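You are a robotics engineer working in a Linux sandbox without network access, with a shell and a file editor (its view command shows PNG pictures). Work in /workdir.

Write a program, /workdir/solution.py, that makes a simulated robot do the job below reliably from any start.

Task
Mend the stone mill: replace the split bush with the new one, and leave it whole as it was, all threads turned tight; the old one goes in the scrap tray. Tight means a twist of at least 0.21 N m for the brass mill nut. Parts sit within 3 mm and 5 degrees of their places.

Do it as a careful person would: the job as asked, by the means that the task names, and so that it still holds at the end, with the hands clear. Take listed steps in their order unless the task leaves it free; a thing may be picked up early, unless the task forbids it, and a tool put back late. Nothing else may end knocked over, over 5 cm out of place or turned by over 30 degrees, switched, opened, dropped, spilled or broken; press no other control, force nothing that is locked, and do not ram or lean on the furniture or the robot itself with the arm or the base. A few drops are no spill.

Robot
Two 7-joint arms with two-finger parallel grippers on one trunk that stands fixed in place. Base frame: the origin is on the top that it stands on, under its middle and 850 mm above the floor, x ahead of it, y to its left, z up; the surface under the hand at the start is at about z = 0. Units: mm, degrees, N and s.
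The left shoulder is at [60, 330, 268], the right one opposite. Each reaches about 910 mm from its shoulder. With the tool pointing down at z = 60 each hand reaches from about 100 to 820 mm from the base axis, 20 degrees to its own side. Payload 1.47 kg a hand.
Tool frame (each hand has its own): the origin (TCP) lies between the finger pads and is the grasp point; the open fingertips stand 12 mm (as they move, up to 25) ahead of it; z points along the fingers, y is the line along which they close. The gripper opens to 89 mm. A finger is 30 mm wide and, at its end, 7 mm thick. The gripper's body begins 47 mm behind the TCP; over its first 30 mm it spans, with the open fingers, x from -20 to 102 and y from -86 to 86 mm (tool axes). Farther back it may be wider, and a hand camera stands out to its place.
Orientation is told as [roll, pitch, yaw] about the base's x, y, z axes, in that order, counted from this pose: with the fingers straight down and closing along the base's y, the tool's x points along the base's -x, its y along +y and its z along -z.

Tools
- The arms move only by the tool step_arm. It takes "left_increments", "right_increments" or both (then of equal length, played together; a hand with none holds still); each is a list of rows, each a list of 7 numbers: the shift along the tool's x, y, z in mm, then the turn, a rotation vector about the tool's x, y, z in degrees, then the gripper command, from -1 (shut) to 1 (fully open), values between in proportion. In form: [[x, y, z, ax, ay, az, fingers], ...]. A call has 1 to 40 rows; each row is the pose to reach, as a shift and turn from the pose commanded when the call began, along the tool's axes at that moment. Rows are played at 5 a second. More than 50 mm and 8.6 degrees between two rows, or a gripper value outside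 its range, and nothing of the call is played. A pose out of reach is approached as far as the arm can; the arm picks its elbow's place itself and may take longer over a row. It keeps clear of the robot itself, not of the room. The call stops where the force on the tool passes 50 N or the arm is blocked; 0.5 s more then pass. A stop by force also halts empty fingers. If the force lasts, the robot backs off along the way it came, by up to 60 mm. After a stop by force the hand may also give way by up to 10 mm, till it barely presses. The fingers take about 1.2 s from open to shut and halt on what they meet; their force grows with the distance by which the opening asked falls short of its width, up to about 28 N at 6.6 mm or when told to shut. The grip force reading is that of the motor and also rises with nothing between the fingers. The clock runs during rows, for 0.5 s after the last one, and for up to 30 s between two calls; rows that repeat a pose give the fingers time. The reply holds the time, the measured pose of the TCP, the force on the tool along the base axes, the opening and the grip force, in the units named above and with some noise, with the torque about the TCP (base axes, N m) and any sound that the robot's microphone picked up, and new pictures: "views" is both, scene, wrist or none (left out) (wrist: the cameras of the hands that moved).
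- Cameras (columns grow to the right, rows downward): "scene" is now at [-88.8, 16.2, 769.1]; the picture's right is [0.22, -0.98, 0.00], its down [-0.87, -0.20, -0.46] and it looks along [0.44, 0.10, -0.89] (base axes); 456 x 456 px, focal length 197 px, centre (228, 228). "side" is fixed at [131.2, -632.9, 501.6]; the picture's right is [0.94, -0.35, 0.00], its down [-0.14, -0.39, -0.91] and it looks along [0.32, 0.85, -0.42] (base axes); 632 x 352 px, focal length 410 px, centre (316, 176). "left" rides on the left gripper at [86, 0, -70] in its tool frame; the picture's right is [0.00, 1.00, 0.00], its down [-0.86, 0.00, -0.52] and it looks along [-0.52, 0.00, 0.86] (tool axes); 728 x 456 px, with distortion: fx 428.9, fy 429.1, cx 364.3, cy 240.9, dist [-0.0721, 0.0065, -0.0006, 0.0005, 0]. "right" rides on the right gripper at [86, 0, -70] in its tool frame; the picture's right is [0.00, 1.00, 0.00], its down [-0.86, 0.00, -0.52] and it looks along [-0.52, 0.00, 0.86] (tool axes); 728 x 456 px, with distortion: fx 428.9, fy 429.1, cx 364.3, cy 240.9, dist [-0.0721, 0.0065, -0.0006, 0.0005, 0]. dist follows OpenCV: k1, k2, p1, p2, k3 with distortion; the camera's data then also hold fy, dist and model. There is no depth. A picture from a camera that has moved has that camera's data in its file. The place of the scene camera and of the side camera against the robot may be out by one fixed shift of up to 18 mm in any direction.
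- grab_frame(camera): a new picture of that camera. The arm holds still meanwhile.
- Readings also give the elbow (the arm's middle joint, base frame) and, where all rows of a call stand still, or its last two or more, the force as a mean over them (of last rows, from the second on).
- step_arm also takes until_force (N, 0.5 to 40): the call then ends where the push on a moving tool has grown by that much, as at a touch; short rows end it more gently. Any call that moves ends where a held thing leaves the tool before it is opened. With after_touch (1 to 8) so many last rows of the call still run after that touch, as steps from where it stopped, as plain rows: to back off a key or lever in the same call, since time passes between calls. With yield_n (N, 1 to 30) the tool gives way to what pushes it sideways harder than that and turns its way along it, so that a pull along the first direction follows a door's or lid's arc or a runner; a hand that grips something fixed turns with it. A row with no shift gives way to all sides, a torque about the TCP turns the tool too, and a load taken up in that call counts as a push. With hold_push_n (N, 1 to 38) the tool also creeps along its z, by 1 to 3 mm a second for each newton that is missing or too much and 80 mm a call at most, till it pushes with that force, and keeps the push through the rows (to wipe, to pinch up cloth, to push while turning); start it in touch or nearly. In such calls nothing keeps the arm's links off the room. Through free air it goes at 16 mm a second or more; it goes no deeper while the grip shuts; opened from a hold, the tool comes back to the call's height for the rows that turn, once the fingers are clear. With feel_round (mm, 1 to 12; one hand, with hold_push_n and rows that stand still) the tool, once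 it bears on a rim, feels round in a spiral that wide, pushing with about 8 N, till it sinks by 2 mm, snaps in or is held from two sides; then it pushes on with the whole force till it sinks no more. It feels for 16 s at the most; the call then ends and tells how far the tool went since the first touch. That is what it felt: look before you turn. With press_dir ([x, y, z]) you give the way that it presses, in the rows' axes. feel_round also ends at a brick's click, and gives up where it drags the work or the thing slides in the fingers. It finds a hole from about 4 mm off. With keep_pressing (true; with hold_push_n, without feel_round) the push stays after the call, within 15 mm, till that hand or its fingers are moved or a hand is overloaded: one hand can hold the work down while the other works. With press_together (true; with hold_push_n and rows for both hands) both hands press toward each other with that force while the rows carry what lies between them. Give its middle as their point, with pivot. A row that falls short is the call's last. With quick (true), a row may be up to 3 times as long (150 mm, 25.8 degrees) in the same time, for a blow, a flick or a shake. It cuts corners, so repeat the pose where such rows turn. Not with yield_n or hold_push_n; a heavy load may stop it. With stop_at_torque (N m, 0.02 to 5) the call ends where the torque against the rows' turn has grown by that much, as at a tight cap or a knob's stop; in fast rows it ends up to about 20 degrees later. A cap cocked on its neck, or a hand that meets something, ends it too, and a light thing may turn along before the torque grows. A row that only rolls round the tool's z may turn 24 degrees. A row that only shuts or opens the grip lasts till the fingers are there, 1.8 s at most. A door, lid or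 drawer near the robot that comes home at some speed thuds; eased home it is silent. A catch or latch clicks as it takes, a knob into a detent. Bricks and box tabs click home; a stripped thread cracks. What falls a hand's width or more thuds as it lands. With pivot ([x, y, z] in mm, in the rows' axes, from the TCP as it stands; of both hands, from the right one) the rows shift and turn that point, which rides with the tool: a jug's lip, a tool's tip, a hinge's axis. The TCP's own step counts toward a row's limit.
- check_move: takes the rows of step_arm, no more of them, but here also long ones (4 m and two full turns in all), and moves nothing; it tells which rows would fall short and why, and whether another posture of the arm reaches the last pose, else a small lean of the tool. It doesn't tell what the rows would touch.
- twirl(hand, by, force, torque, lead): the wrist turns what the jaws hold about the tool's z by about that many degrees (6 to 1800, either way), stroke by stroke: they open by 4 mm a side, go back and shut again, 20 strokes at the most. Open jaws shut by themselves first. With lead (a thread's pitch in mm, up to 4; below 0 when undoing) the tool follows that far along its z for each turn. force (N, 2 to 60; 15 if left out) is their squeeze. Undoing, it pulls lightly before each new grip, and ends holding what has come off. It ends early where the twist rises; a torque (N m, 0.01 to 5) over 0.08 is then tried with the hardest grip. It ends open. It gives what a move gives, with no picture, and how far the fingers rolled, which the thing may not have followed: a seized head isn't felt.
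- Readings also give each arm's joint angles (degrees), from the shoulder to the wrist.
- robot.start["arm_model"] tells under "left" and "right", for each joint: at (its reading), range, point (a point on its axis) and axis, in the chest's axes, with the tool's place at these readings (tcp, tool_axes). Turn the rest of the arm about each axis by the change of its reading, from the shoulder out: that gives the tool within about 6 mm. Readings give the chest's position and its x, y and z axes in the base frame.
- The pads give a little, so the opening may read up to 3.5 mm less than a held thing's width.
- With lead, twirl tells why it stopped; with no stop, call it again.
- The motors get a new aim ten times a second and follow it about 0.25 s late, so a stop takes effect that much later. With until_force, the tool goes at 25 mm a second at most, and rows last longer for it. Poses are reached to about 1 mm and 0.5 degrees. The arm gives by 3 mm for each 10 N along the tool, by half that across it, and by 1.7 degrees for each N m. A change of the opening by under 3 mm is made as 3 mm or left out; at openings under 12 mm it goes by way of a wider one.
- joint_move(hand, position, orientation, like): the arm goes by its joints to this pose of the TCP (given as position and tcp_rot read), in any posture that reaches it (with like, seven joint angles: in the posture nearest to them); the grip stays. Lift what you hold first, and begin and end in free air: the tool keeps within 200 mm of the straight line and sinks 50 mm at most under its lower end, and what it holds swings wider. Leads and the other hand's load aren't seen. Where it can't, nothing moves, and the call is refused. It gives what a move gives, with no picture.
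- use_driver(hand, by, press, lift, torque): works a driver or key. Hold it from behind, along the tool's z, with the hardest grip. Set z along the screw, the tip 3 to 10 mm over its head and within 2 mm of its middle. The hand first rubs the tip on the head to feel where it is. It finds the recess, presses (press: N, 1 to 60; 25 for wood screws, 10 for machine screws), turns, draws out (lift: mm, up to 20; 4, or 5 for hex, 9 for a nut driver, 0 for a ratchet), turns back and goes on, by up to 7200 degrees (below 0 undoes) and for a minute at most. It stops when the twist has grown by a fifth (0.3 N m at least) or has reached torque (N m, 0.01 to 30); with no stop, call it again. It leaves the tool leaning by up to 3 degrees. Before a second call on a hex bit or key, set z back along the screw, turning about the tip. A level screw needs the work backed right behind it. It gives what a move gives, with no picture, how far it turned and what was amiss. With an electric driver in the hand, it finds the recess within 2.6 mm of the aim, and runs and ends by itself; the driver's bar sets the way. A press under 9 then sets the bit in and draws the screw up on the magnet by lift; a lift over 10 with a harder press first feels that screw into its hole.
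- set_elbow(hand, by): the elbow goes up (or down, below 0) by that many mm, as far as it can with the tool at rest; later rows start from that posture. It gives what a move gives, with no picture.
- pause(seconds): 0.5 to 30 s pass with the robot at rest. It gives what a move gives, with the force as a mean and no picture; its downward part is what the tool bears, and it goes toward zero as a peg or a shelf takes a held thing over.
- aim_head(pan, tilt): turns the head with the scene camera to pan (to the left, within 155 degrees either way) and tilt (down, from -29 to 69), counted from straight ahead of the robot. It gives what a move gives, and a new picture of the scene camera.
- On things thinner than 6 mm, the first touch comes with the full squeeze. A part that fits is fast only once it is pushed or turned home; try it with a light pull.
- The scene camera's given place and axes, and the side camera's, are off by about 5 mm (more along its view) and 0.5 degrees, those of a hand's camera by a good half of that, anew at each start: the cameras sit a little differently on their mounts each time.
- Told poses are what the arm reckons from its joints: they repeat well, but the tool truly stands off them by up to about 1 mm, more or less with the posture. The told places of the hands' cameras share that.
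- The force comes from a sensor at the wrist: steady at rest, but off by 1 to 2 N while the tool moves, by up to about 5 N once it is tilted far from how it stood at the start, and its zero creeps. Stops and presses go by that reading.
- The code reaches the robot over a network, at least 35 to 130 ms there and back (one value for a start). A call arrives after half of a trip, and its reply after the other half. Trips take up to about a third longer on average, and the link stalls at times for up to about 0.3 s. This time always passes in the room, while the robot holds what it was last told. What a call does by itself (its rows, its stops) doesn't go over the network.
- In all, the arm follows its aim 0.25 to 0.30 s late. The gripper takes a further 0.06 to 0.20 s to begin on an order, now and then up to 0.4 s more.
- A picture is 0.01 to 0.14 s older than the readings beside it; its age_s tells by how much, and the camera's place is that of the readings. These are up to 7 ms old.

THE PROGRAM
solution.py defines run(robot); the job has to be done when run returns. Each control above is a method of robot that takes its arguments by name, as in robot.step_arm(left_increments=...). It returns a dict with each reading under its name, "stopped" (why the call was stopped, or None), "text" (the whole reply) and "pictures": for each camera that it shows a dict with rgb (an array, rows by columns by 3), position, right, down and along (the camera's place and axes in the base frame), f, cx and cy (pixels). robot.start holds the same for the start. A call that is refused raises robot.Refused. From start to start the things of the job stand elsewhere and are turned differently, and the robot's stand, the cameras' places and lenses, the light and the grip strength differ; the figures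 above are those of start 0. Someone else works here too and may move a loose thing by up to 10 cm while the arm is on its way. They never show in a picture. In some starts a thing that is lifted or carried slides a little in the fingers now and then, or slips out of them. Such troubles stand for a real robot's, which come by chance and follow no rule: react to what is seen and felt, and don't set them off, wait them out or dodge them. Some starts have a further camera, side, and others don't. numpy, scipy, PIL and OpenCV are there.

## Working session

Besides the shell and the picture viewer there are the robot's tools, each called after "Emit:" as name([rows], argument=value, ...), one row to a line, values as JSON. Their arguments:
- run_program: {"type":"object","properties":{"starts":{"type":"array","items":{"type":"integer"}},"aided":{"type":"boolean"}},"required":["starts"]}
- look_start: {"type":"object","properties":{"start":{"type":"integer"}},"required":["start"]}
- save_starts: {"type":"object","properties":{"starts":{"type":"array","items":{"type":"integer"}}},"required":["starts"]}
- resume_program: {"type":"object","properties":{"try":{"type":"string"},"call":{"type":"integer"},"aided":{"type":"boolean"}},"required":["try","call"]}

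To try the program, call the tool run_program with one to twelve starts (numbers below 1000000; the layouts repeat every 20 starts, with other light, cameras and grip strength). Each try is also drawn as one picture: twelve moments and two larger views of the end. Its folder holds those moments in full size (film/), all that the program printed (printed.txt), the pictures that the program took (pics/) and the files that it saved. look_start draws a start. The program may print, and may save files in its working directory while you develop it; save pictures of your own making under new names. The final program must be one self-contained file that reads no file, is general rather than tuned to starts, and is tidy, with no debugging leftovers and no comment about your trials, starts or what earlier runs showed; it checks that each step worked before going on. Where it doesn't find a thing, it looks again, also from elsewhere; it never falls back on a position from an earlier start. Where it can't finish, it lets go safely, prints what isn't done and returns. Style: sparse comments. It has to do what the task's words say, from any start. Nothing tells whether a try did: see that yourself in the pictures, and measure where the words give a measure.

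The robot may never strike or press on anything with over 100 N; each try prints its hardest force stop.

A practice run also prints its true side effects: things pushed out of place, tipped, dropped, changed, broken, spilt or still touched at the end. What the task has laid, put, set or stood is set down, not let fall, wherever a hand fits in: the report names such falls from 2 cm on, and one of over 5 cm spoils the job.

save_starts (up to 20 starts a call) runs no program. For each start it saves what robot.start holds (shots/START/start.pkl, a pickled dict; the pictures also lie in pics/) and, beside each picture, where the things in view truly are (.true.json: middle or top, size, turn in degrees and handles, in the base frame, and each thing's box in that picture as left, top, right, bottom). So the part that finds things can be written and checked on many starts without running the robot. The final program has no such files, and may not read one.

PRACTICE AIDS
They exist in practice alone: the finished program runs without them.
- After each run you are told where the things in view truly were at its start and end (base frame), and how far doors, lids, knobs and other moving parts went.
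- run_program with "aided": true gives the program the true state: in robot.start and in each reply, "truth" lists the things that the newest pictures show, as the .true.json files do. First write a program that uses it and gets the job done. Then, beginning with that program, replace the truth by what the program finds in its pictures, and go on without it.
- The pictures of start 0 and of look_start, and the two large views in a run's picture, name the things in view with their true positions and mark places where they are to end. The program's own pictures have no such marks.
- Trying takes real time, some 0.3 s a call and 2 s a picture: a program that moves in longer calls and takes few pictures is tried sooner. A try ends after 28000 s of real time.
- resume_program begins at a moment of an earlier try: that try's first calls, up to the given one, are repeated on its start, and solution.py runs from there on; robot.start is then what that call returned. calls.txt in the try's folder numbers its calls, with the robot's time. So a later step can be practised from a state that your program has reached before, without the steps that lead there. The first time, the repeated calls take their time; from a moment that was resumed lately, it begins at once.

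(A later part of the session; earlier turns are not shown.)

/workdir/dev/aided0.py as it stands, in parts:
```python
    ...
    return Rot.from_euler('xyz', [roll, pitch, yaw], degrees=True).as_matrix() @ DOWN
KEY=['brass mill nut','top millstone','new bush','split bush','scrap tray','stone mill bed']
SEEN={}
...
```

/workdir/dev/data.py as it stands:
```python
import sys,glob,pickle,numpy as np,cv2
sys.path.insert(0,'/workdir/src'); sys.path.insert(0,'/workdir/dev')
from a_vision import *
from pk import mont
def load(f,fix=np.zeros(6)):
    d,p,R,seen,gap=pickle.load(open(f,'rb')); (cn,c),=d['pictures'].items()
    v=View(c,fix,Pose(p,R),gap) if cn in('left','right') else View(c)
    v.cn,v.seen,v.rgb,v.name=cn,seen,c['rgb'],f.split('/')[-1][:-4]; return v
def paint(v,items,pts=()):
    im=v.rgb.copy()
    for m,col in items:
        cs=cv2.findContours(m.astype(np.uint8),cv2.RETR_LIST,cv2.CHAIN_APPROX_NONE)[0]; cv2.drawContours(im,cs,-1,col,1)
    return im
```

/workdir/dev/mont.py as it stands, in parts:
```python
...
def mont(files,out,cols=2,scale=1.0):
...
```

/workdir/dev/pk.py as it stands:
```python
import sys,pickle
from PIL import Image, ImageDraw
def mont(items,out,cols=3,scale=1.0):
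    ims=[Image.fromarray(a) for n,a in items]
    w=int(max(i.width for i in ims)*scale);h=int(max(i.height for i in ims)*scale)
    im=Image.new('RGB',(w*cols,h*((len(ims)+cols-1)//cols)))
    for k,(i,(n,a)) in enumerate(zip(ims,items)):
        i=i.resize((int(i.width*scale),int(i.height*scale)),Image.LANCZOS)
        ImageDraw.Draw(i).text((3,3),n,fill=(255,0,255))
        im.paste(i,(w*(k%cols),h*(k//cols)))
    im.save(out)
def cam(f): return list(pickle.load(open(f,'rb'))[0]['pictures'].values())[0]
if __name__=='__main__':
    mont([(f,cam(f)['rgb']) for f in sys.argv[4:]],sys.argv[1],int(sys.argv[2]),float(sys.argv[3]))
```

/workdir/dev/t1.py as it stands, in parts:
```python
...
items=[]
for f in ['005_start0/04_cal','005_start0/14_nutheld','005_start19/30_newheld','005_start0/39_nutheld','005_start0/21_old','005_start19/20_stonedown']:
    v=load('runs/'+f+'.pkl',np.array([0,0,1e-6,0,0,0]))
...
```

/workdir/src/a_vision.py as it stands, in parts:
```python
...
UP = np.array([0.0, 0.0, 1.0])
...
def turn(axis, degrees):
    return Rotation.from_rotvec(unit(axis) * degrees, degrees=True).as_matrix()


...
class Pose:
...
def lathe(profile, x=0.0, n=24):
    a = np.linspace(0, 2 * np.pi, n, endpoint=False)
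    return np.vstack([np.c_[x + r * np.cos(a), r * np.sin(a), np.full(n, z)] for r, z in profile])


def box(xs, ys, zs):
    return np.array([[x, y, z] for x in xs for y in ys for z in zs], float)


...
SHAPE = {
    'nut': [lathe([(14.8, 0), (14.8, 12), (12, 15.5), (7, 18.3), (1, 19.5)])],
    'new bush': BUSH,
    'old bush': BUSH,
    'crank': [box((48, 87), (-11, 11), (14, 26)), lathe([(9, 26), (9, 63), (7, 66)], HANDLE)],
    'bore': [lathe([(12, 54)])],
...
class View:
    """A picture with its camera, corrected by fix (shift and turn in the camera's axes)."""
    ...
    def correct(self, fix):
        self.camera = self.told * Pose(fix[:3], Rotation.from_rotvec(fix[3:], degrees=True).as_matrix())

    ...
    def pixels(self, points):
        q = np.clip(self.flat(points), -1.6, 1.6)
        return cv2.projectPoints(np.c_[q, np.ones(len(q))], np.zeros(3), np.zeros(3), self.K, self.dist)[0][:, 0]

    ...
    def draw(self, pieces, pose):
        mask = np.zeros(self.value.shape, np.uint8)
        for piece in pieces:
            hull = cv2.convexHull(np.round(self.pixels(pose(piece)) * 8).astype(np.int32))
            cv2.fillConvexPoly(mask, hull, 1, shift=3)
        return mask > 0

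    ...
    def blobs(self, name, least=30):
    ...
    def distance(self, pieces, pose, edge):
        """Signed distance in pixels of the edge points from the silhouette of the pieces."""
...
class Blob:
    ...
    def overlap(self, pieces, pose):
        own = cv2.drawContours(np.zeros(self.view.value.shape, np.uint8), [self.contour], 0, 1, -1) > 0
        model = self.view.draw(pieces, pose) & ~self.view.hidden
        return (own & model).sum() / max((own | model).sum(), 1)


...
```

View /workdir/v1.png

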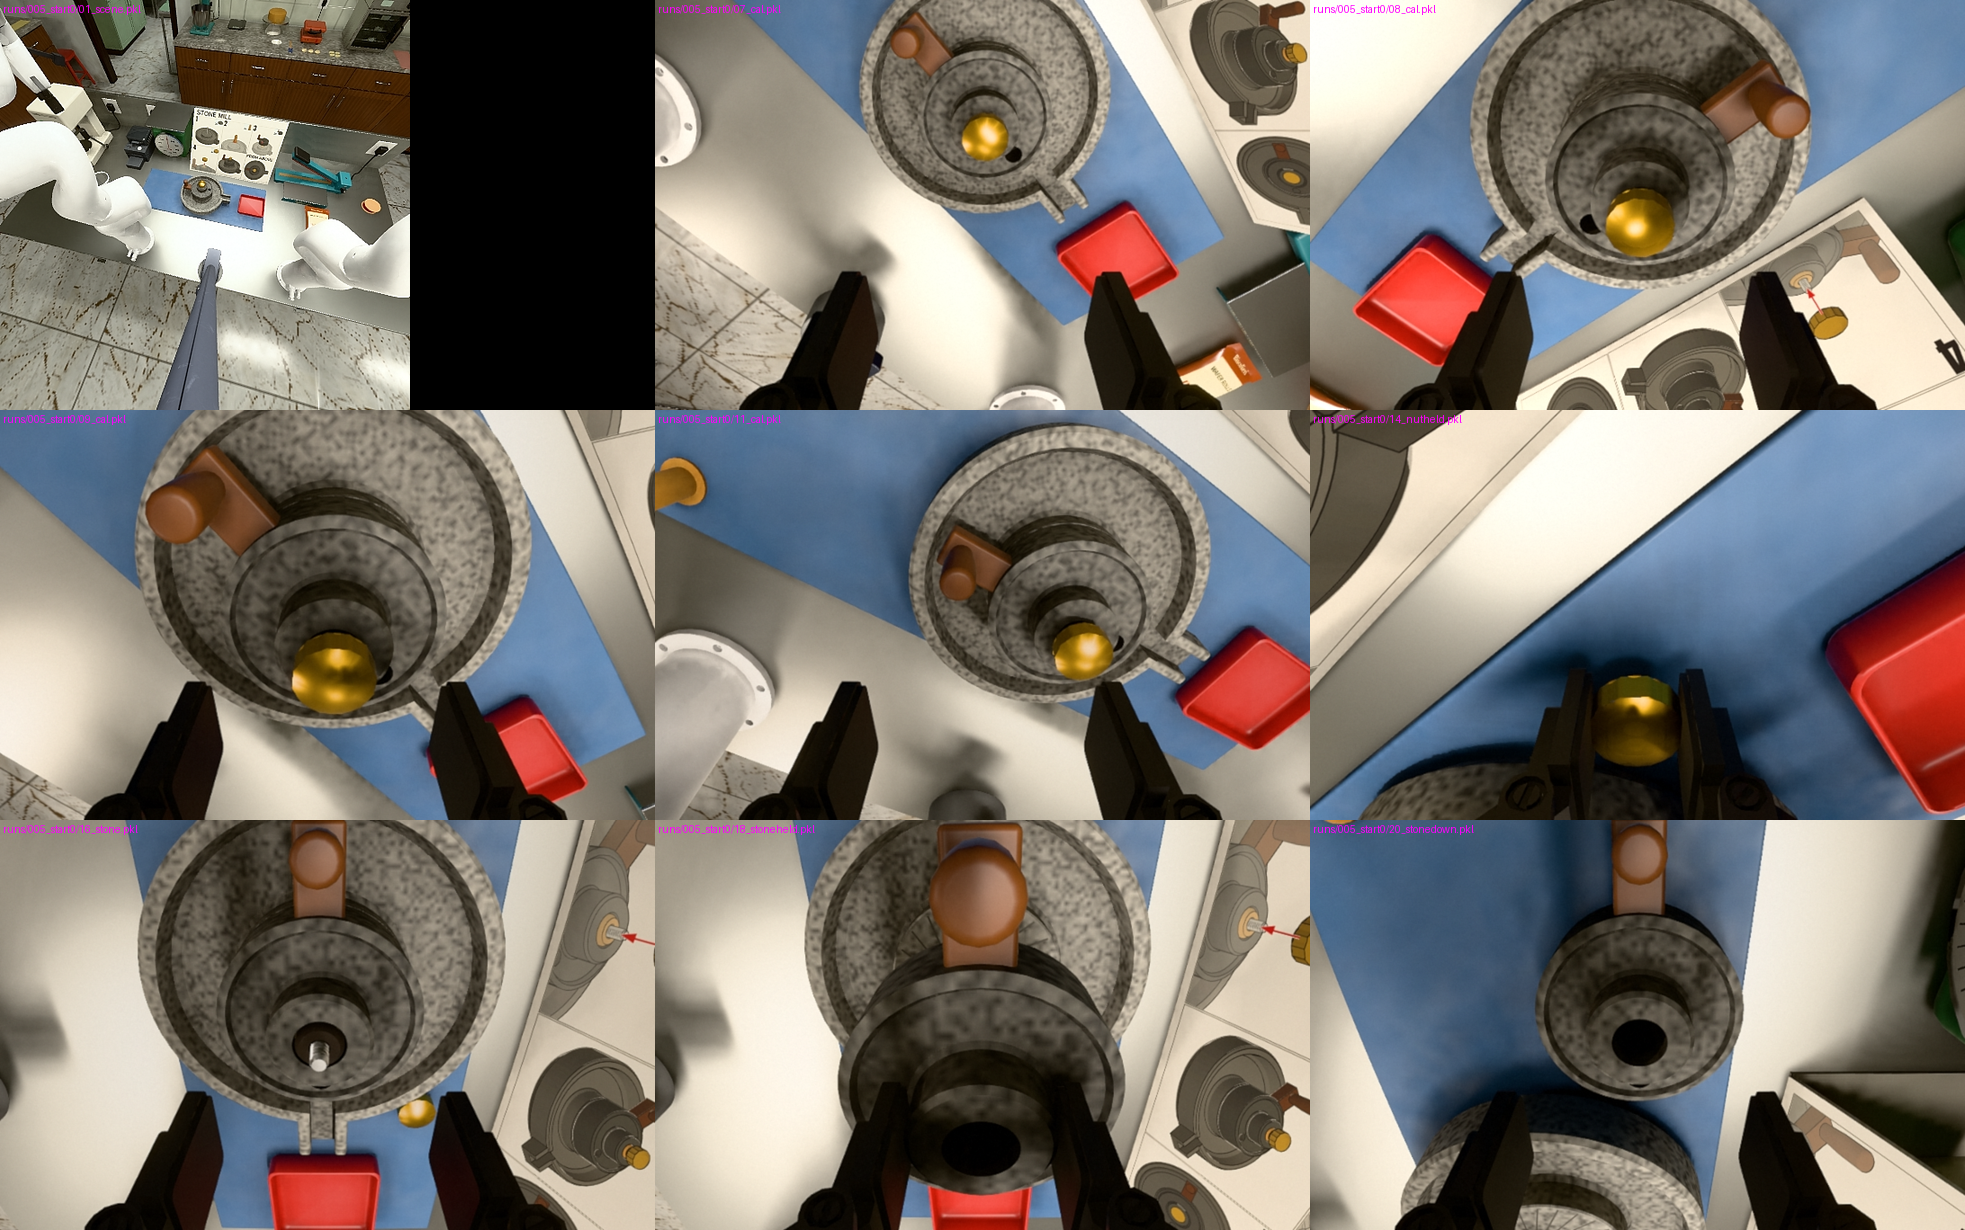

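View /workdir/v2.png

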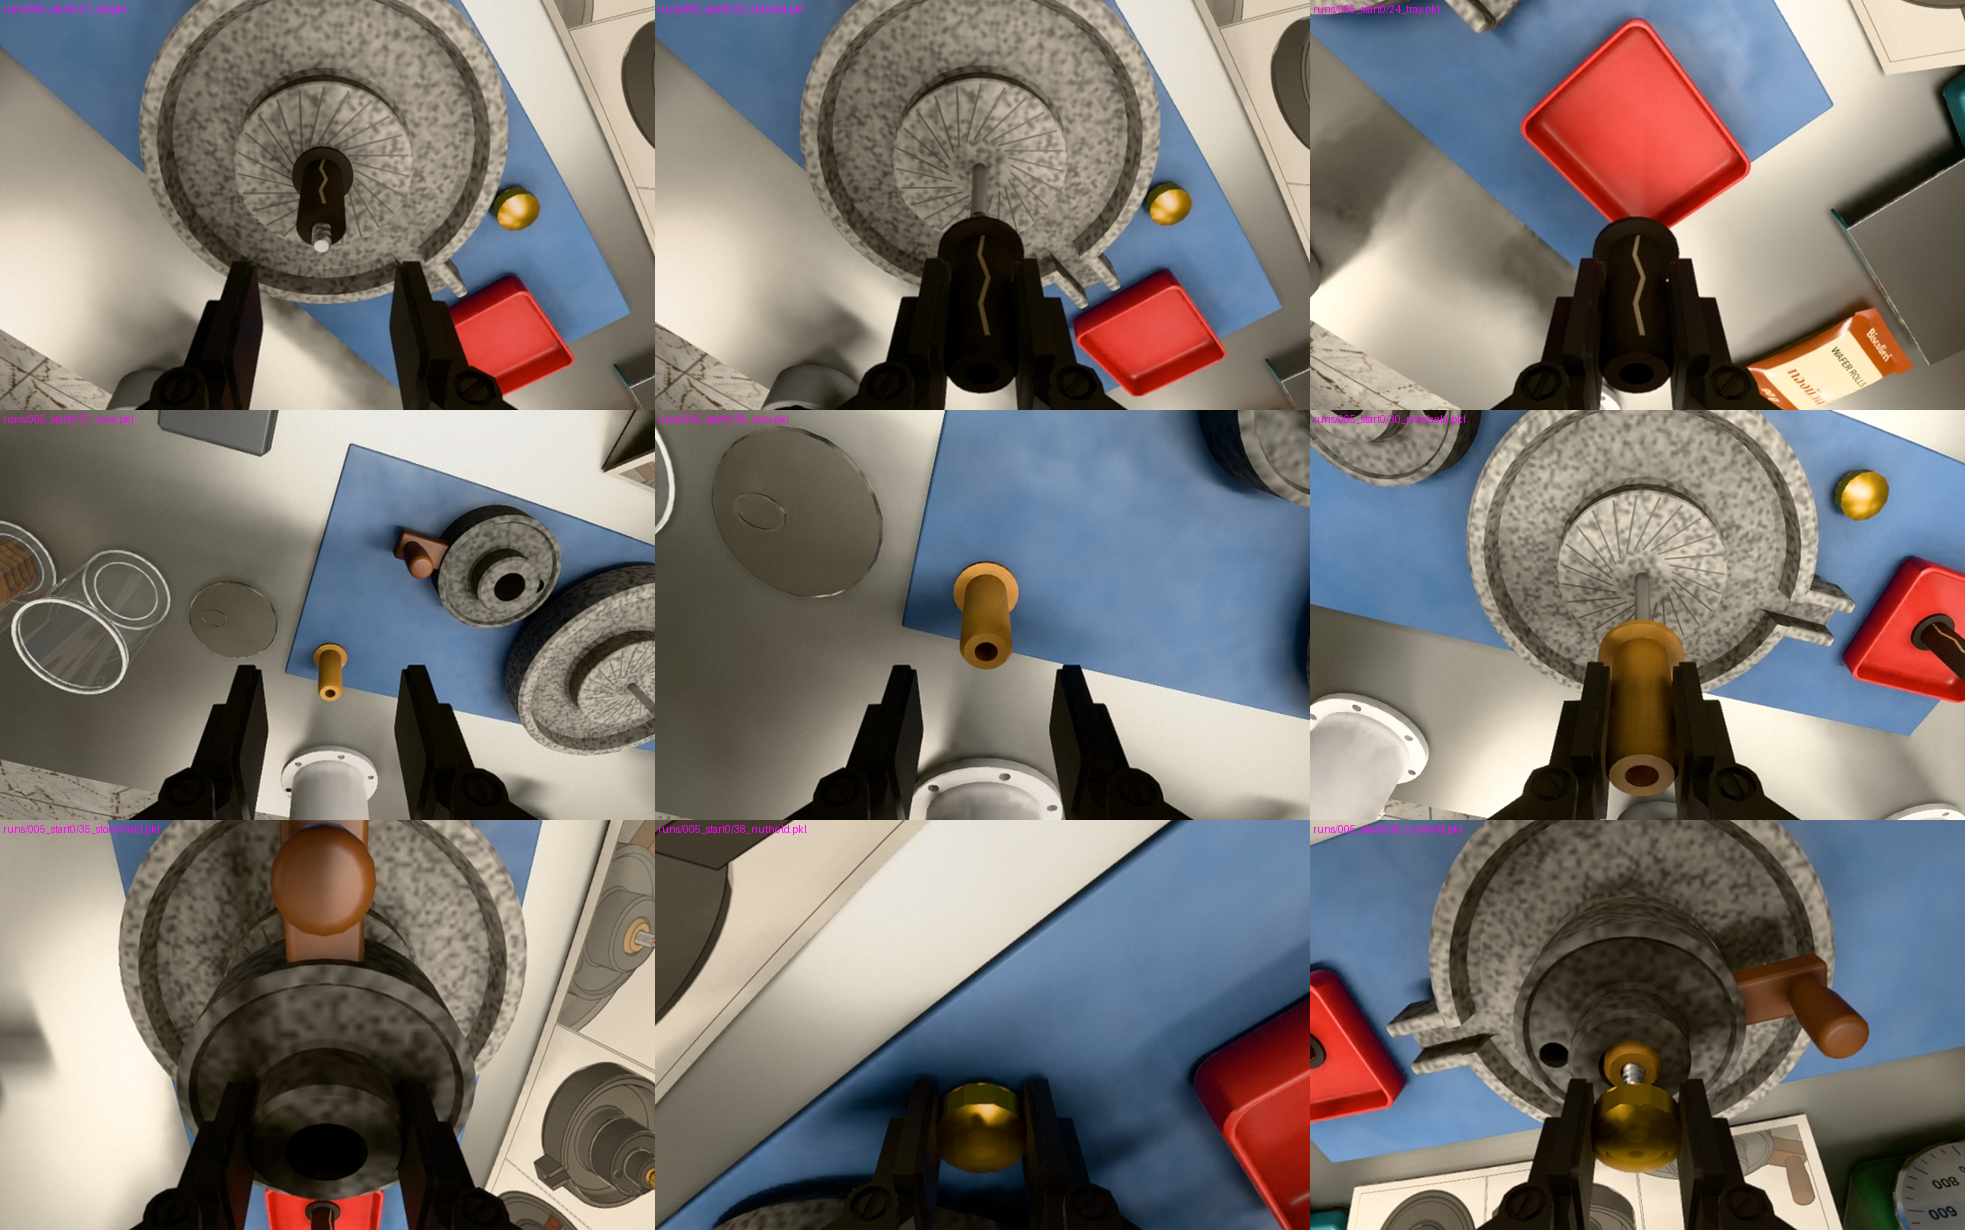

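```bash
cd /workdir; cat > dev/f1.py <<'EOF'
from data import *
import time
def nutshape(r,h,rd,top):
    t=np.radians([0,15,30,45,60,75,88])
    return [lathe([(r,0),(r,h)]+[(rd*np.cos(a),h+(top-h)*np.sin(a)) for a in t],n=36)]
def best(v,name,pieces,pose):
    bl=[(b.overlap(pieces,pose),b) for b in v.blobs(name)]
    return max(bl,key=lambda x:x[0])
def hull_edge(b):
    m=np.zeros(b.view.value.shape,np.uint8); cv2.fillConvexPoly(m,cv2.convexHull(b.contour),1)
    return Blob(b.view,cv2.findContours(m,cv2.RETR_EXTERNAL,cv2.CHAIN_APPROX_NONE)[0][0]).edge
S=[]
for run in ('005_start0','005_start19'):
    for ks in (range(2,7),range(7,12)):
        vs=[load(glob.glob('runs/%s/%02d_*.pkl'%(run,k))[0]) for k in ks]
        c=np.array(vs[0].seen['brass mill nut']['centre']); c[2]=116
        es=[]
        for v in vs:
            o,b=best(v,'nut',SHAPE['nut'],Pose(c)); es.append(hull_edge(b))
        S.append((run,vs,es,c))
def res(x):
    sh=nutshape(*x[:4]); out=[]
    for i,(run,vs,es,c) in enumerate(S):
        y=x[5+8*i:13+8*i]
        for v,e in zip(vs,es):
            v.correct(y[:6]); out.append(v.distance(sh,Pose(c+[y[6],y[7],0]),e)-x[4])
        out.append(y[:6]/[2.7,2.7,3.5,.3,.3,.3]*3)
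    out.append([(x[3]-19.5)*3])
    return np.concatenate(out)
x0=np.r_[14.8,12,14,19.5,0,np.zeros(32)]
t=time.time(); r=least_squares(res,x0,loss='soft_l1',f_scale=0.7); print(time.time()-t)
print(r.x[:5].round(2)); 
for i in range(4): print(S[i][0],S[i][3],r.x[5+8*i:13+8*i].round(2))
print(np.abs(r.fun).mean())
pickle.dump(r.x,open('dev/f1.pkl','wb'))
items=[]
for run,vs,es,c in S[:2]+S[3:]:
    i=[s[1] for s in S].index(vs); y=r.x[5+8*i:13+8*i]
    for v in vs:
        P=Pose(c+[y[6],y[7],0]); im=paint(v,[(v.draw(nutshape(*r.x[:4]),P),(0,255,0))]); px=v.pixels(P.p+[0,0,10])[0].astype(int)
        im=np.pad(im,((80,80),(80,80),(0,0))); items.append((v.name,im[px[1]+10:px[1]+150,px[0]+10:px[0]+150]))
mont(items,'v1.png',5,2.2)
EOF
PYTHONPATH=dev python3 dev/f1.py; python3 - <<'EOF'
import pickle
d,p,R,seen,gap=pickle.load(open('/workdir/runs/005_start19/07_cal.pkl','rb'))
print(seen['brass mill nut'], seen['stone mill bed']); print({k:(v if k!='rgb' else 0) for k,v in d['pictures']['right'].items()}); print(p,R)
EOF
```

```text
{'name': 'brass mill nut', 'centre': [241.0, 44.0, 126.0], 'size': [30.0, 30.0, 20.0], 'yaw': -91.0, 'tilt': 0, 'foot_top_z': [116.0, 135.0]} {'name': 'stone mill bed', 'centre': [240.0, 27.0, 68.0], 'size': [242.0, 208.0, 120.0], 'yaw': -91.0, 'tilt': 0, 'foot_top_z': [8.0, 128.0]}
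{'position': array([296.3, 110.9, 371.7]), 'right': array([ 0.7675, -0.641 , -0.0037]), 'down': array([-0.5461, -0.6568,  0.52  ]), 'along': array([-0.3358, -0.3971, -0.8542]), 'f': 428.9, 'cx': 364.3, 'cy': 240.9, 'fy': 429.1, 'dist': array([-0.0721,  0.0065, -0.0006,  0.0005,  0.    ]), 'model': 'radial', 'age_s': 0.03, 'rgb': 0}
[241.5  45.1 301.2] [[ 6.42786631e-01  7.66035860e-01 -3.79586273e-03]
 [ 7.66043276e-01 -6.42788361e-01  9.06756529e-04]
 [-1.74532837e-03 -3.49064610e-03 -9.99992385e-01]]Traceback (most recent call last):
  File "/workdir/dev/f1.py", line 1, in <module>
    from data import *
  File "/workdir/dev/data.py", line 1, in <module>
    import sys,glob,pickle,numpy as np,cv2
ModuleNotFoundError: No module named 'cv2'
```

View /workdir/v1.png

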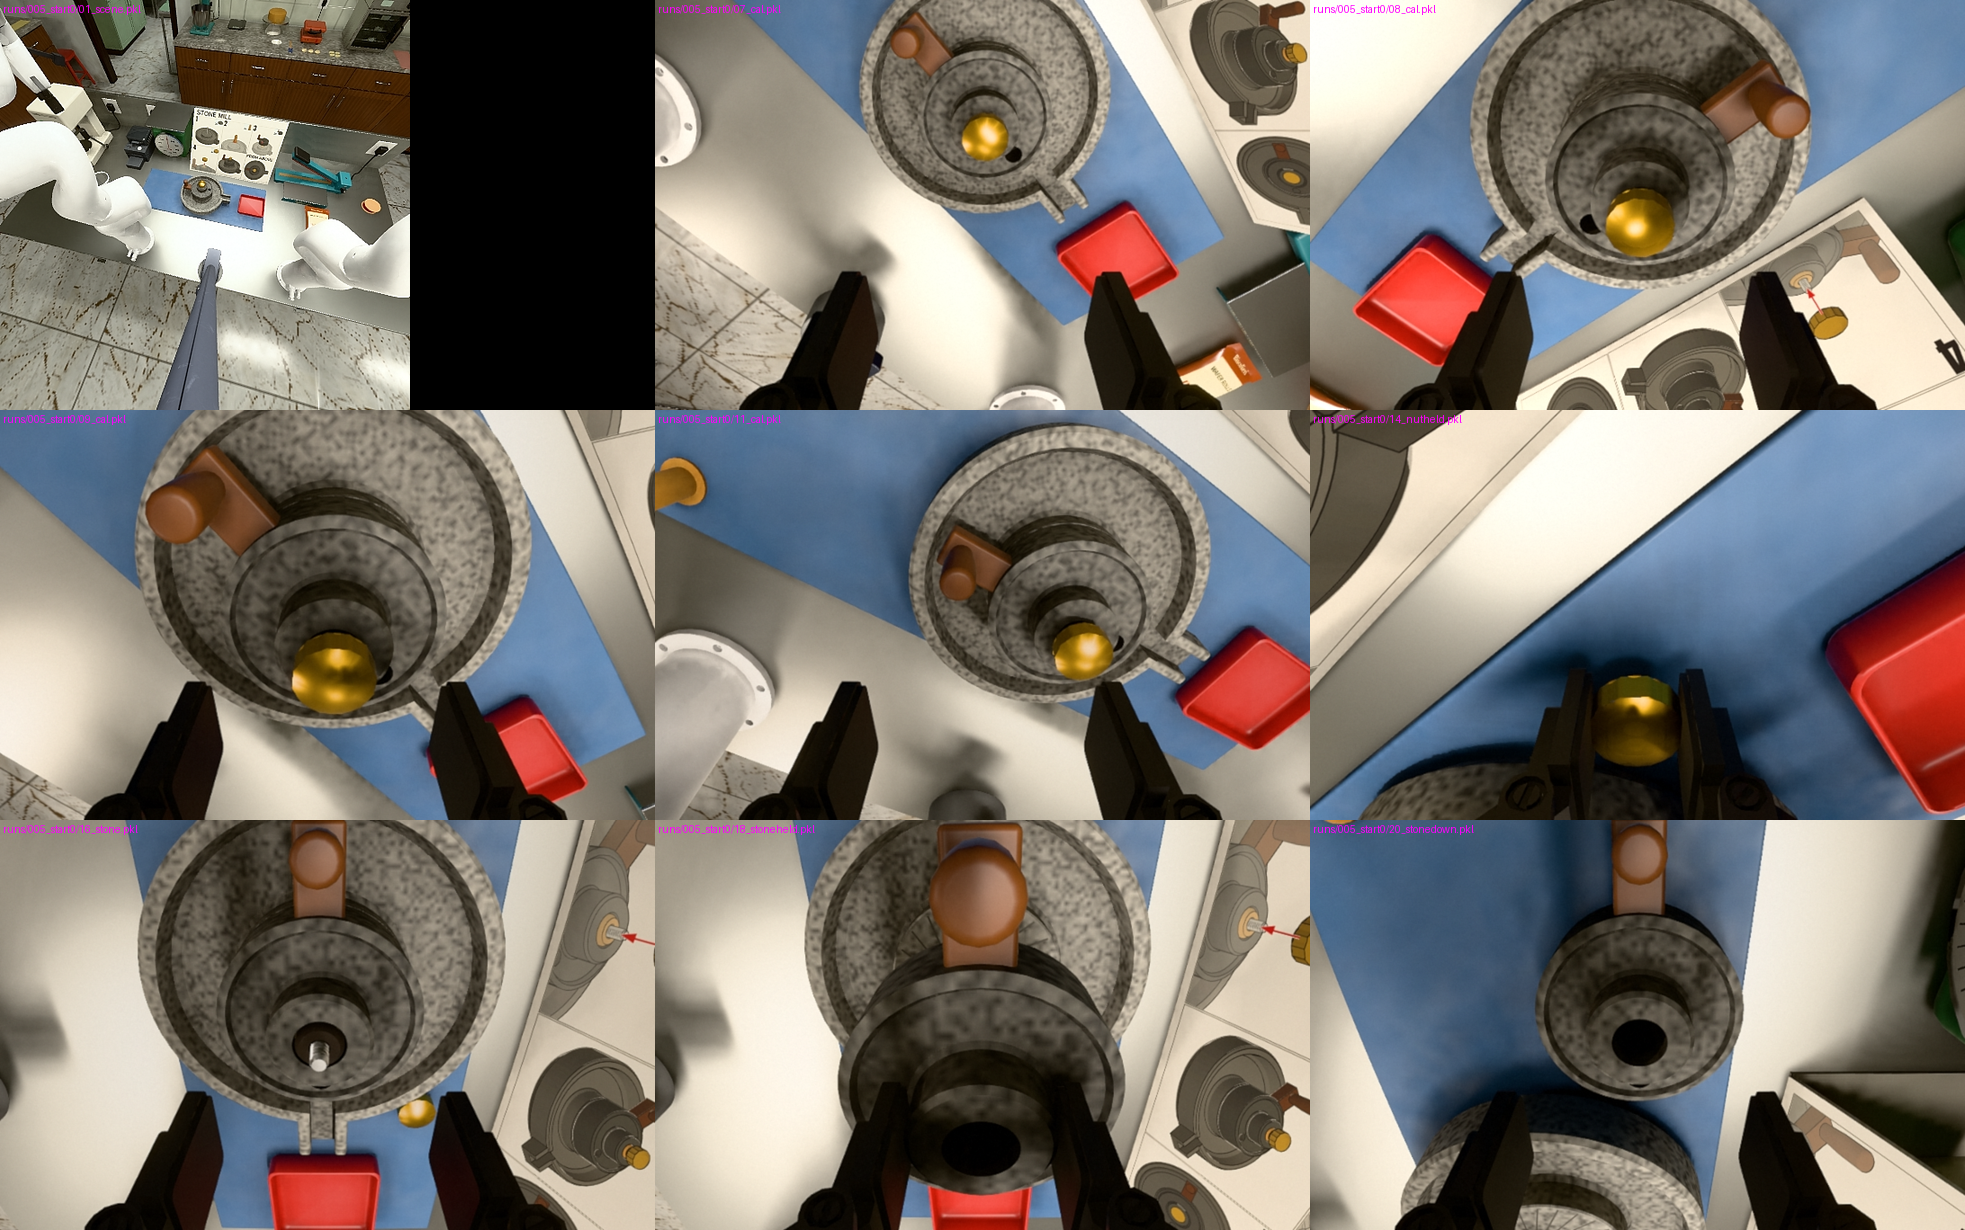

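```bash
cd /workdir; python3 dev/f1.py
```

```text
1.8429574966430664
[15.46 10.7   1.29 19.5  -0.12]
005_start0 [335. 113. 116.] [-1.09 -2.43 -2.58 -0.51 -0.03  0.23 -0.21  0.99]
005_start0 [335. 113. 116.] [ 0.13 -3.29 -1.39 -0.01  0.24  0.63  0.32 -0.72]
005_start19 [241.  44. 116.] [ 4.36 -2.81 -0.37  0.1   0.   -0.25 -0.21 -0.77]
005_start19 [241.  44. 116.] [ 0.61  0.23  1.23  0.02  0.2  -0.02 -1.67  0.15]
0.48793130498242143
```

```bash
cd /workdir; ls runs/00[234]_start19/*.pkl; cat > dev/z1.py <<'EOF'
from data import *
from pk import cam
items=[]
import glob
for f,(x,y) in [(glob.glob('runs/00*_start19/a3*.pkl')[0],(None,None)),('runs/005_start0/13_nutheld.pkl',(364,340)),('runs/005_start0/39_nutheld.pkl',(364,320)),('runs/005_start0/15_nutdown.pkl',(364,250)),('runs/005_start0/28_new.pkl',(364,230)),('runs/005_start0/32_newon.pkl',(364,220))]:
    im=cam(f)['rgb']
    if x is None:
        v=View(cam(f)); b=max(v.blobs('nut'),key=lambda b:b.area); x,y=b.centre.astype(int); print(f,x,y,v.camera.p)
    im=np.pad(im,((100,100),(100,100),(0,0))); items.append((f[-20:],im[y+10:y+190,x+10:x+190]))
mont(items,'v1.png',3,2.6)
EOF
python3 dev/z1.py
```

```text
runs/002_start19/a0.pkl
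runs/002_start19/a1.pkl
runs/002_start19/a2.pkl
runs/002_start19/a3.pkl
runs/002_start19/a4.pkl
runs/003_start19/b0.pkl
runs/003_start19/b1.pkl
runs/003_start19/c0.pkl
runs/003_start19/c1.pkl
runs/003_start19/c2.pkl
runs/003_start19/c3.pkl
runs/003_start19/c4.pkl
runs/003_start19/c5.pkl
runs/003_start19/c6.pkl
runs/003_start19/d0.pkl
runs/004_start19/n0.pkl
runs/004_start19/n1.pkl
runs/004_start19/o0.pkl
runs/004_start19/o1.pkl
runs/004_start19/o2.pkl
runs/004_start19/o3.pkl
runs/004_start19/s0.pkl
runs/004_start19/s1.pkl
runs/004_start19/s2.pkl
runs/004_start19/s3.pkl
runs/004_start19/s4.pkl
runs/004_start19/sp.pkl
runs/002_start19/a3.pkl 360 195 [239.7 -86.3 198.9]
```

View /workdir/v1.png

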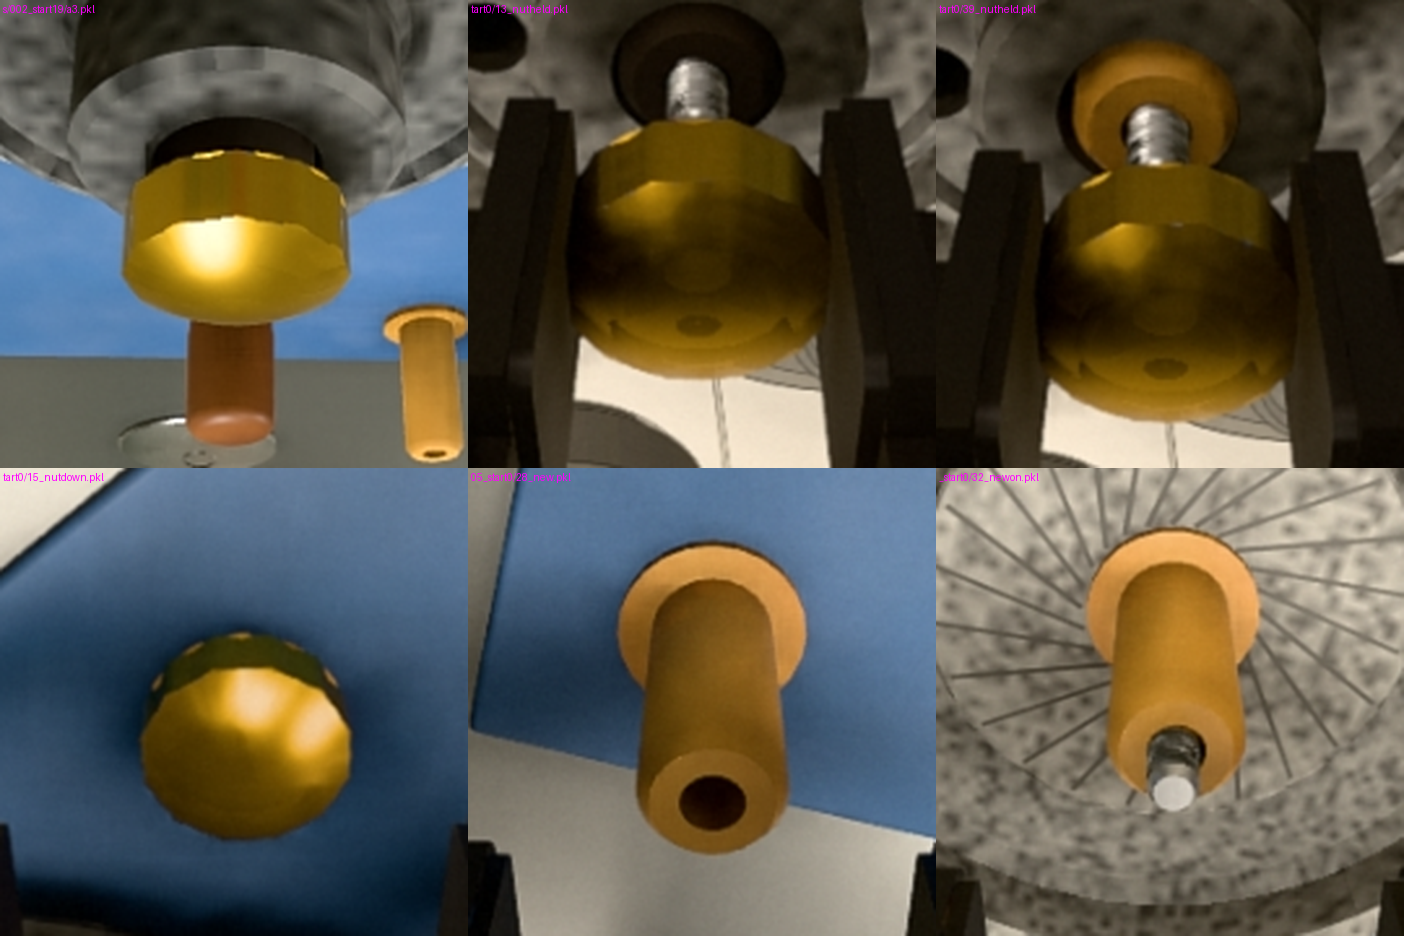

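```bash
cd /workdir; cat > dev/f2.py <<'EOF'
from data import *
from pk import cam
import time
def nutshape(r,h,top):
    return [lathe([(r,0),(r,h)]+[(r*k,top-(top-h)*k*k) for k in (.8,.6,.4,.15)],n=24)]
def bushshape(rf,t,r,c,rc):
    return [lathe([(rf,0),(rf,t)],n=32),lathe([(r,t),(r,56-c),(rc,56)],n=32)]
def crankshape(x0,x1,w,z0,z1,hr,hx,hz):
    return [box((x0,x1),(-w,w),(z0,z1)),lathe([(hr,z1),(hr,hz-2),(hr-2,hz)],hx)]
def best(v,name,pieces,pose):
    bl=[(b.overlap(pieces,pose),b) for b in v.blobs(name)]
    return max(bl,key=lambda x:x[0]) if bl else (0,None)
def hull_edge(b):
    m=np.zeros(b.view.value.shape,np.uint8); cv2.fillConvexPoly(m,cv2.convexHull(b.contour),1)
    return Blob(b.view,cv2.findContours(m,cv2.RETR_EXTERNAL,cv2.CHAIN_APPROX_NONE)[0][0]).edge
prev=pickle.load(open('dev/f1.pkl','rb'))
S=[]
i=0
for run in ('005_start0','005_start19'):
    for hand,ks in (('l',list(range(2,7))+[27,28]),('r',list(range(7,12)))):
        fix=prev[5+8*i:11+8*i]; i+=1
        vs=[load(glob.glob('runs/%s/%02d_*.pkl'%(run,k))[0],fix) for k in ks]
        seen=vs[0].seen
        if run=='005_start19' and hand=='r':
            for a in 'a0 a1 a2 a3 a4'.split():
                d,p,R=pickle.load(open('runs/002_start19/%s.pkl'%a,'rb')); 
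                if 'right' not in d['pictures']: continue
                v=View(d['pictures']['right'],fix,Pose(p,R),88); v.name=a; v.rgb=d['pictures']['right']['rgb']; vs.append(v)
        c=np.array(seen['brass mill nut']['centre']); c[2]=116
        bsh=np.array(seen['new bush']['centre']); bsh[2]=8
        yaw=seen['top millstone']['yaw']+180
        obs=[]
        for v in vs:
            late=v.name[:2] in('27','28')
            for name,P in (('nut',Pose(c)),('new bush',Pose(bsh)),('crank',Pose(c-[0,0,56],turn(UP,yaw)))):
                if late and name!='new bush': continue
                o,b=best(v,name,SHAPE[name],P)
                if o>0.55: obs.append((v,name,hull_edge(b) if name=='nut' else b.edge))
        print(run,hand,[(v.name[:2],n) for v,n,e in obs])
        S.append((obs,c,bsh,yaw,fix))
def unpack(x): return dict(zip(('nut','new bush','crank'),(nutshape(*x[:3]),bushshape(*x[3:8]),crankshape(*x[8:16]))))
def poses(y,c,bsh,yaw): return {'nut':Pose(c+[y[6],y[7],0]),'new bush':Pose(bsh+[y[8],y[9],0]),'crank':Pose(c+[y[6],y[7],-56],turn(UP,yaw+y[10]))}
sh0=np.r_[15.3,12,19.5, 17,2,11,2,9, 48,87,11,14,26,9,77,66]
sig=np.r_[1,3,.3, .2,1,1,2,2, 3,1,2,5,5,2,2,.5]
def res(x):
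    sh=unpack(x); out=[(x[:16]-sh0)/sig*3]
    for i,(obs,c,bsh,yaw,fix) in enumerate(S):
        y=x[17+11*i:28+11*i]; P=poses(y,c,bsh,yaw)
        for v,n,e in obs:
            v.correct(y[:6]); out.append(v.distance(sh[n],P[n],e)-x[16])
        out.append(y[:6]/[2.7,2.7,3.5,.3,.3,.3]*3)
    return np.concatenate(out)
x0=np.r_[sh0,0,np.concatenate([np.r_[s[4],np.zeros(5)] for s in S])]
t=time.time(); r=least_squares(res,x0,loss='soft_l1',f_scale=0.7,max_nfev=40); print(time.time()-t)
print(r.x[:3].round(2),r.x[3:8].round(2),r.x[8:16].round(2),r.x[16]); 
for i in range(4): print(S[i][1],r.x[17+11*i:28+11*i].round(2))
print(np.abs(r.fun).mean())
pickle.dump([r.x[17+11*i:23+11*i] for i in range(4)],open('dev/fixes.pkl','wb'))
items=[]; sh=unpack(r.x)
for i in (0,3):
    obs,c,bsh,yaw,fix=S[i]; P=poses(r.x[17+11*i:28+11*i],c,bsh,yaw)
    for v,n,e in obs:
        m=v.draw(sh[n],P[n]); im=paint(v,[(m,(0,255,0))]); ys,xs=np.nonzero(m); px=[int(xs.mean()),int(ys.mean())]
        print(v.name[:2],n,np.abs(v.distance(sh[n],P[n],e)).mean().round(2),end='; ')
        im=np.pad(im,((90,90),(90,90),(0,0))); items.append((v.name,im[px[1]:px[1]+180,px[0]:px[0]+180]))
mont(items,'v1.png',8,1.3)
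EOF
python3 dev/f2.py
```

```text
005_start0 l [('02', 'nut'), ('02', 'new bush'), ('02', 'crank'), ('03', 'nut'), ('03', 'new bush'), ('03', 'crank'), ('04', 'nut'), ('04', 'new bush'), ('04', 'crank'), ('05', 'nut'), ('05', 'crank'), ('06', 'nut'), ('06', 'new bush'), ('06', 'crank'), ('27', 'new bush'), ('28', 'new bush')]
005_start0 r [('07', 'nut'), ('07', 'crank'), ('08', 'nut'), ('08', 'crank'), ('09', 'nut'), ('09', 'crank'), ('10', 'nut'), ('10', 'crank'), ('11', 'nut'), ('11', 'new bush'), ('11', 'crank')]
005_start19 l [('02', 'nut'), ('02', 'new bush'), ('02', 'crank'), ('03', 'nut'), ('03', 'new bush'), ('03', 'crank'), ('04', 'nut'), ('04', 'new bush'), ('04', 'crank'), ('05', 'nut'), ('05', 'crank'), ('06', 'nut'), ('06', 'crank'), ('27', 'new bush'), ('28', 'new bush')]
005_start19 r [('07', 'nut'), ('07', 'crank'), ('08', 'nut'), ('08', 'crank'), ('09', 'nut'), ('09', 'crank'), ('10', 'nut'), ('10', 'crank'), ('11', 'nut'), ('11', 'new bush'), ('11', 'crank'), ('a0', 'nut'), ('a0', 'crank'), ('a1', 'nut'), ('a1', 'crank'), ('a2', 'nut'), ('a2', 'new bush'), ('a2', 'crank'), ('a3', 'nut'), ('a3', 'new bush'), ('a4', 'nut'), ('a4', 'new bush'), ('a4', 'crank')]
10.796518325805664
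[15.48 11.44 19.88] [16.96  0.6  10.71  4.85  7.21] [49.71 86.4  11.34 11.97 21.65  8.42 75.76 63.41] -0.2333164371078304
[335. 113. 116.] [-1.12 -2.62 -3.88 -0.66 -0.06  0.18 -0.15  1.04  1.41  1.72 -0.53]
[335. 113. 116.] [ 0.49 -3.19 -2.17 -0.06  0.11  0.76  0.28 -0.77  7.12 -1.8  -1.16]
[241.  44. 116.] [ 4.26 -3.34 -1.42 -0.17  0.02 -0.07 -0.22 -0.72  0.94 -0.97 -0.56]
[241.  44. 116.] [ 1.22 -0.69 -0.17 -0.34  0.02 -0.05 -1.53  0.13  0.39 -2.07 -0.41]
1.2034415929240332
02 nut 0.48; 02 new bush 0.49; 02 crank 1.55; 03 nut 0.92; 03 new bush 0.95; 03 crank 2.67; 04 nut 0.74; 04 new bush 0.45; 04 crank 3.69; 05 nut 0.59; 05 crank 1.15; 06 nut 0.63; 06 new bush 0.61; 06 crank 1.3; 27 new bush 0.69; 28 new bush 0.79; 07 nut 0.66; 07 crank 1.01; 08 nut 0.55; 08 crank 2.19; 09 nut 0.43; 09 crank 1.77; 10 nut 0.41; 10 crank 2.42; 11 nut 0.45; 11 new bush 0.41; 11 crank 2.08; a0 nut 0.76; a0 crank 1.83; a1 nut 1.07; a1 crank 1.95; a2 nut 0.47; a2 new bush 0.58; a2 crank 2.55; a3 nut 3.32; a3 new bush 0.62; a4 nut 0.78; a4 new bush 0.54; a4 crank 1.81; 
```

View /workdir/v1.png

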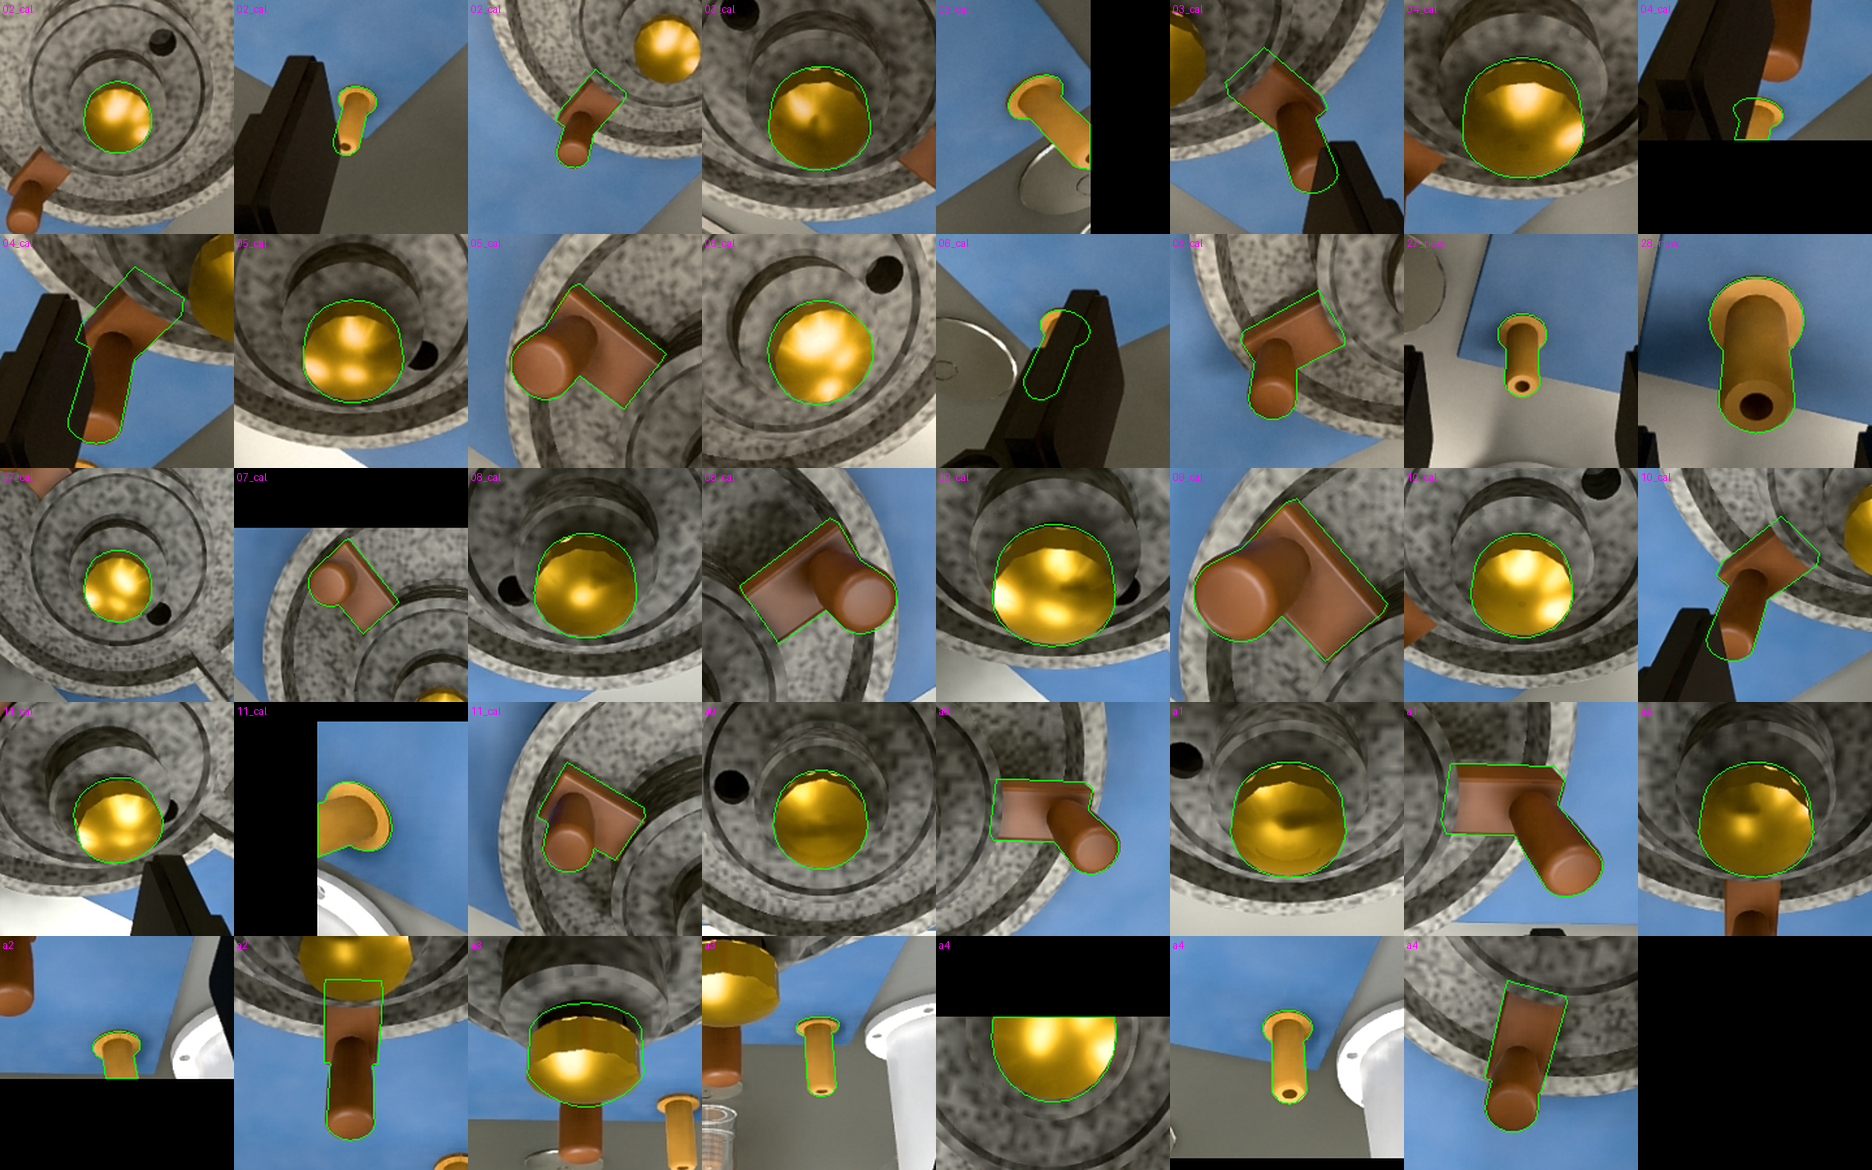

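```bash
cd /workdir; python3 - <<'EOF'
import re
s=open('dev/f2.py').read()
s=s.replace("def nutshape(r,h,top):\n    return [lathe([(r,0),(r,h)]","def nutshape(r,h,top,z0):\n    return [lathe([(r-.5,z0),(r,z0+.6),(r,h)]")
s=s.replace("nutshape(*x[:3])","nutshape(*x[:3],x[-1])")
s=s.replace("x0=np.r_[sh0,0,np.concatenate([np.r_[s[4],np.zeros(5)] for s in S])]","x0=np.r_[sh0,0,np.concatenate([np.r_[s[4],np.zeros(5)] for s in S]),3]")
s=s.replace("obs.append((v,name,hull_edge(b) if name=='nut' else b.edge))","""
                    e=hull_edge(b) if name=='nut' else b.edge
                    if name=='crank': e=e[v.distance(SHAPE['stone']+[SHAPE['nut'][0]+[0,0,56]],P,e)>5]
                    if len(e): obs.append((v,name,e))""")
s=s.replace("r.x[16]); ","r.x[16],r.x[-1]); ").replace("        print(run,hand,[(v.name[:2],n) for v,n,e in obs])\n","")
open('dev/f2.py','w').write(s)
EOF
python3 dev/f2.py
```

```text
11.343501567840576
[15.6  15.17 21.09] [16.72  2.76 10.87  2.81  9.17] [51.84 86.12 11.05 13.77 26.18  8.49 75.47 67.27] -0.35597940606938167 4.107566104857989
[335. 113. 116.] [-1.25  0.48 -6.22 -0.33  0.02 -0.01 -0.13  0.97  0.42  1.38 -0.28]
[335. 113. 116.] [ 0.4  -0.92 -5.1   0.01  0.14  0.74  0.34 -0.67  5.54 -0.43 -1.07]
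[241.  44. 116.] [ 4.12 -0.37 -3.88  0.12  0.1  -0.22 -0.2  -0.75 -0.1  -0.8  -0.33]
[241.  44. 116.] [ 1.    2.13 -2.96 -0.1   0.11 -0.05 -1.49  0.18 -0.66 -0.72 -0.36]
0.7820914053644705
02 nut 0.41; 02 new bush 0.48; 02 crank 0.67; 03 nut 0.88; 03 new bush 0.69; 03 crank 1.25; 04 nut 0.79; 04 new bush 0.52; 04 crank 1.12; 05 nut 0.67; 05 crank 1.12; 06 nut 0.79; 06 new bush 0.36; 06 crank 0.59; 27 new bush 0.83; 28 new bush 0.8; 07 nut 0.44; 07 crank 0.81; 08 nut 0.57; 08 crank 1.63; 09 nut 0.43; 09 crank 1.58; 10 nut 0.5; 10 crank 1.3; 11 nut 0.37; 11 new bush 0.32; 11 crank 2.09; a0 nut 0.9; a0 crank 0.63; a1 nut 1.18; a1 crank 0.84; a2 nut 0.35; a2 new bush 0.49; a2 crank 0.98; a3 nut 1.47; a3 new bush 0.5; a4 nut 0.58; a4 new bush 0.45; a4 crank 0.59; 
```

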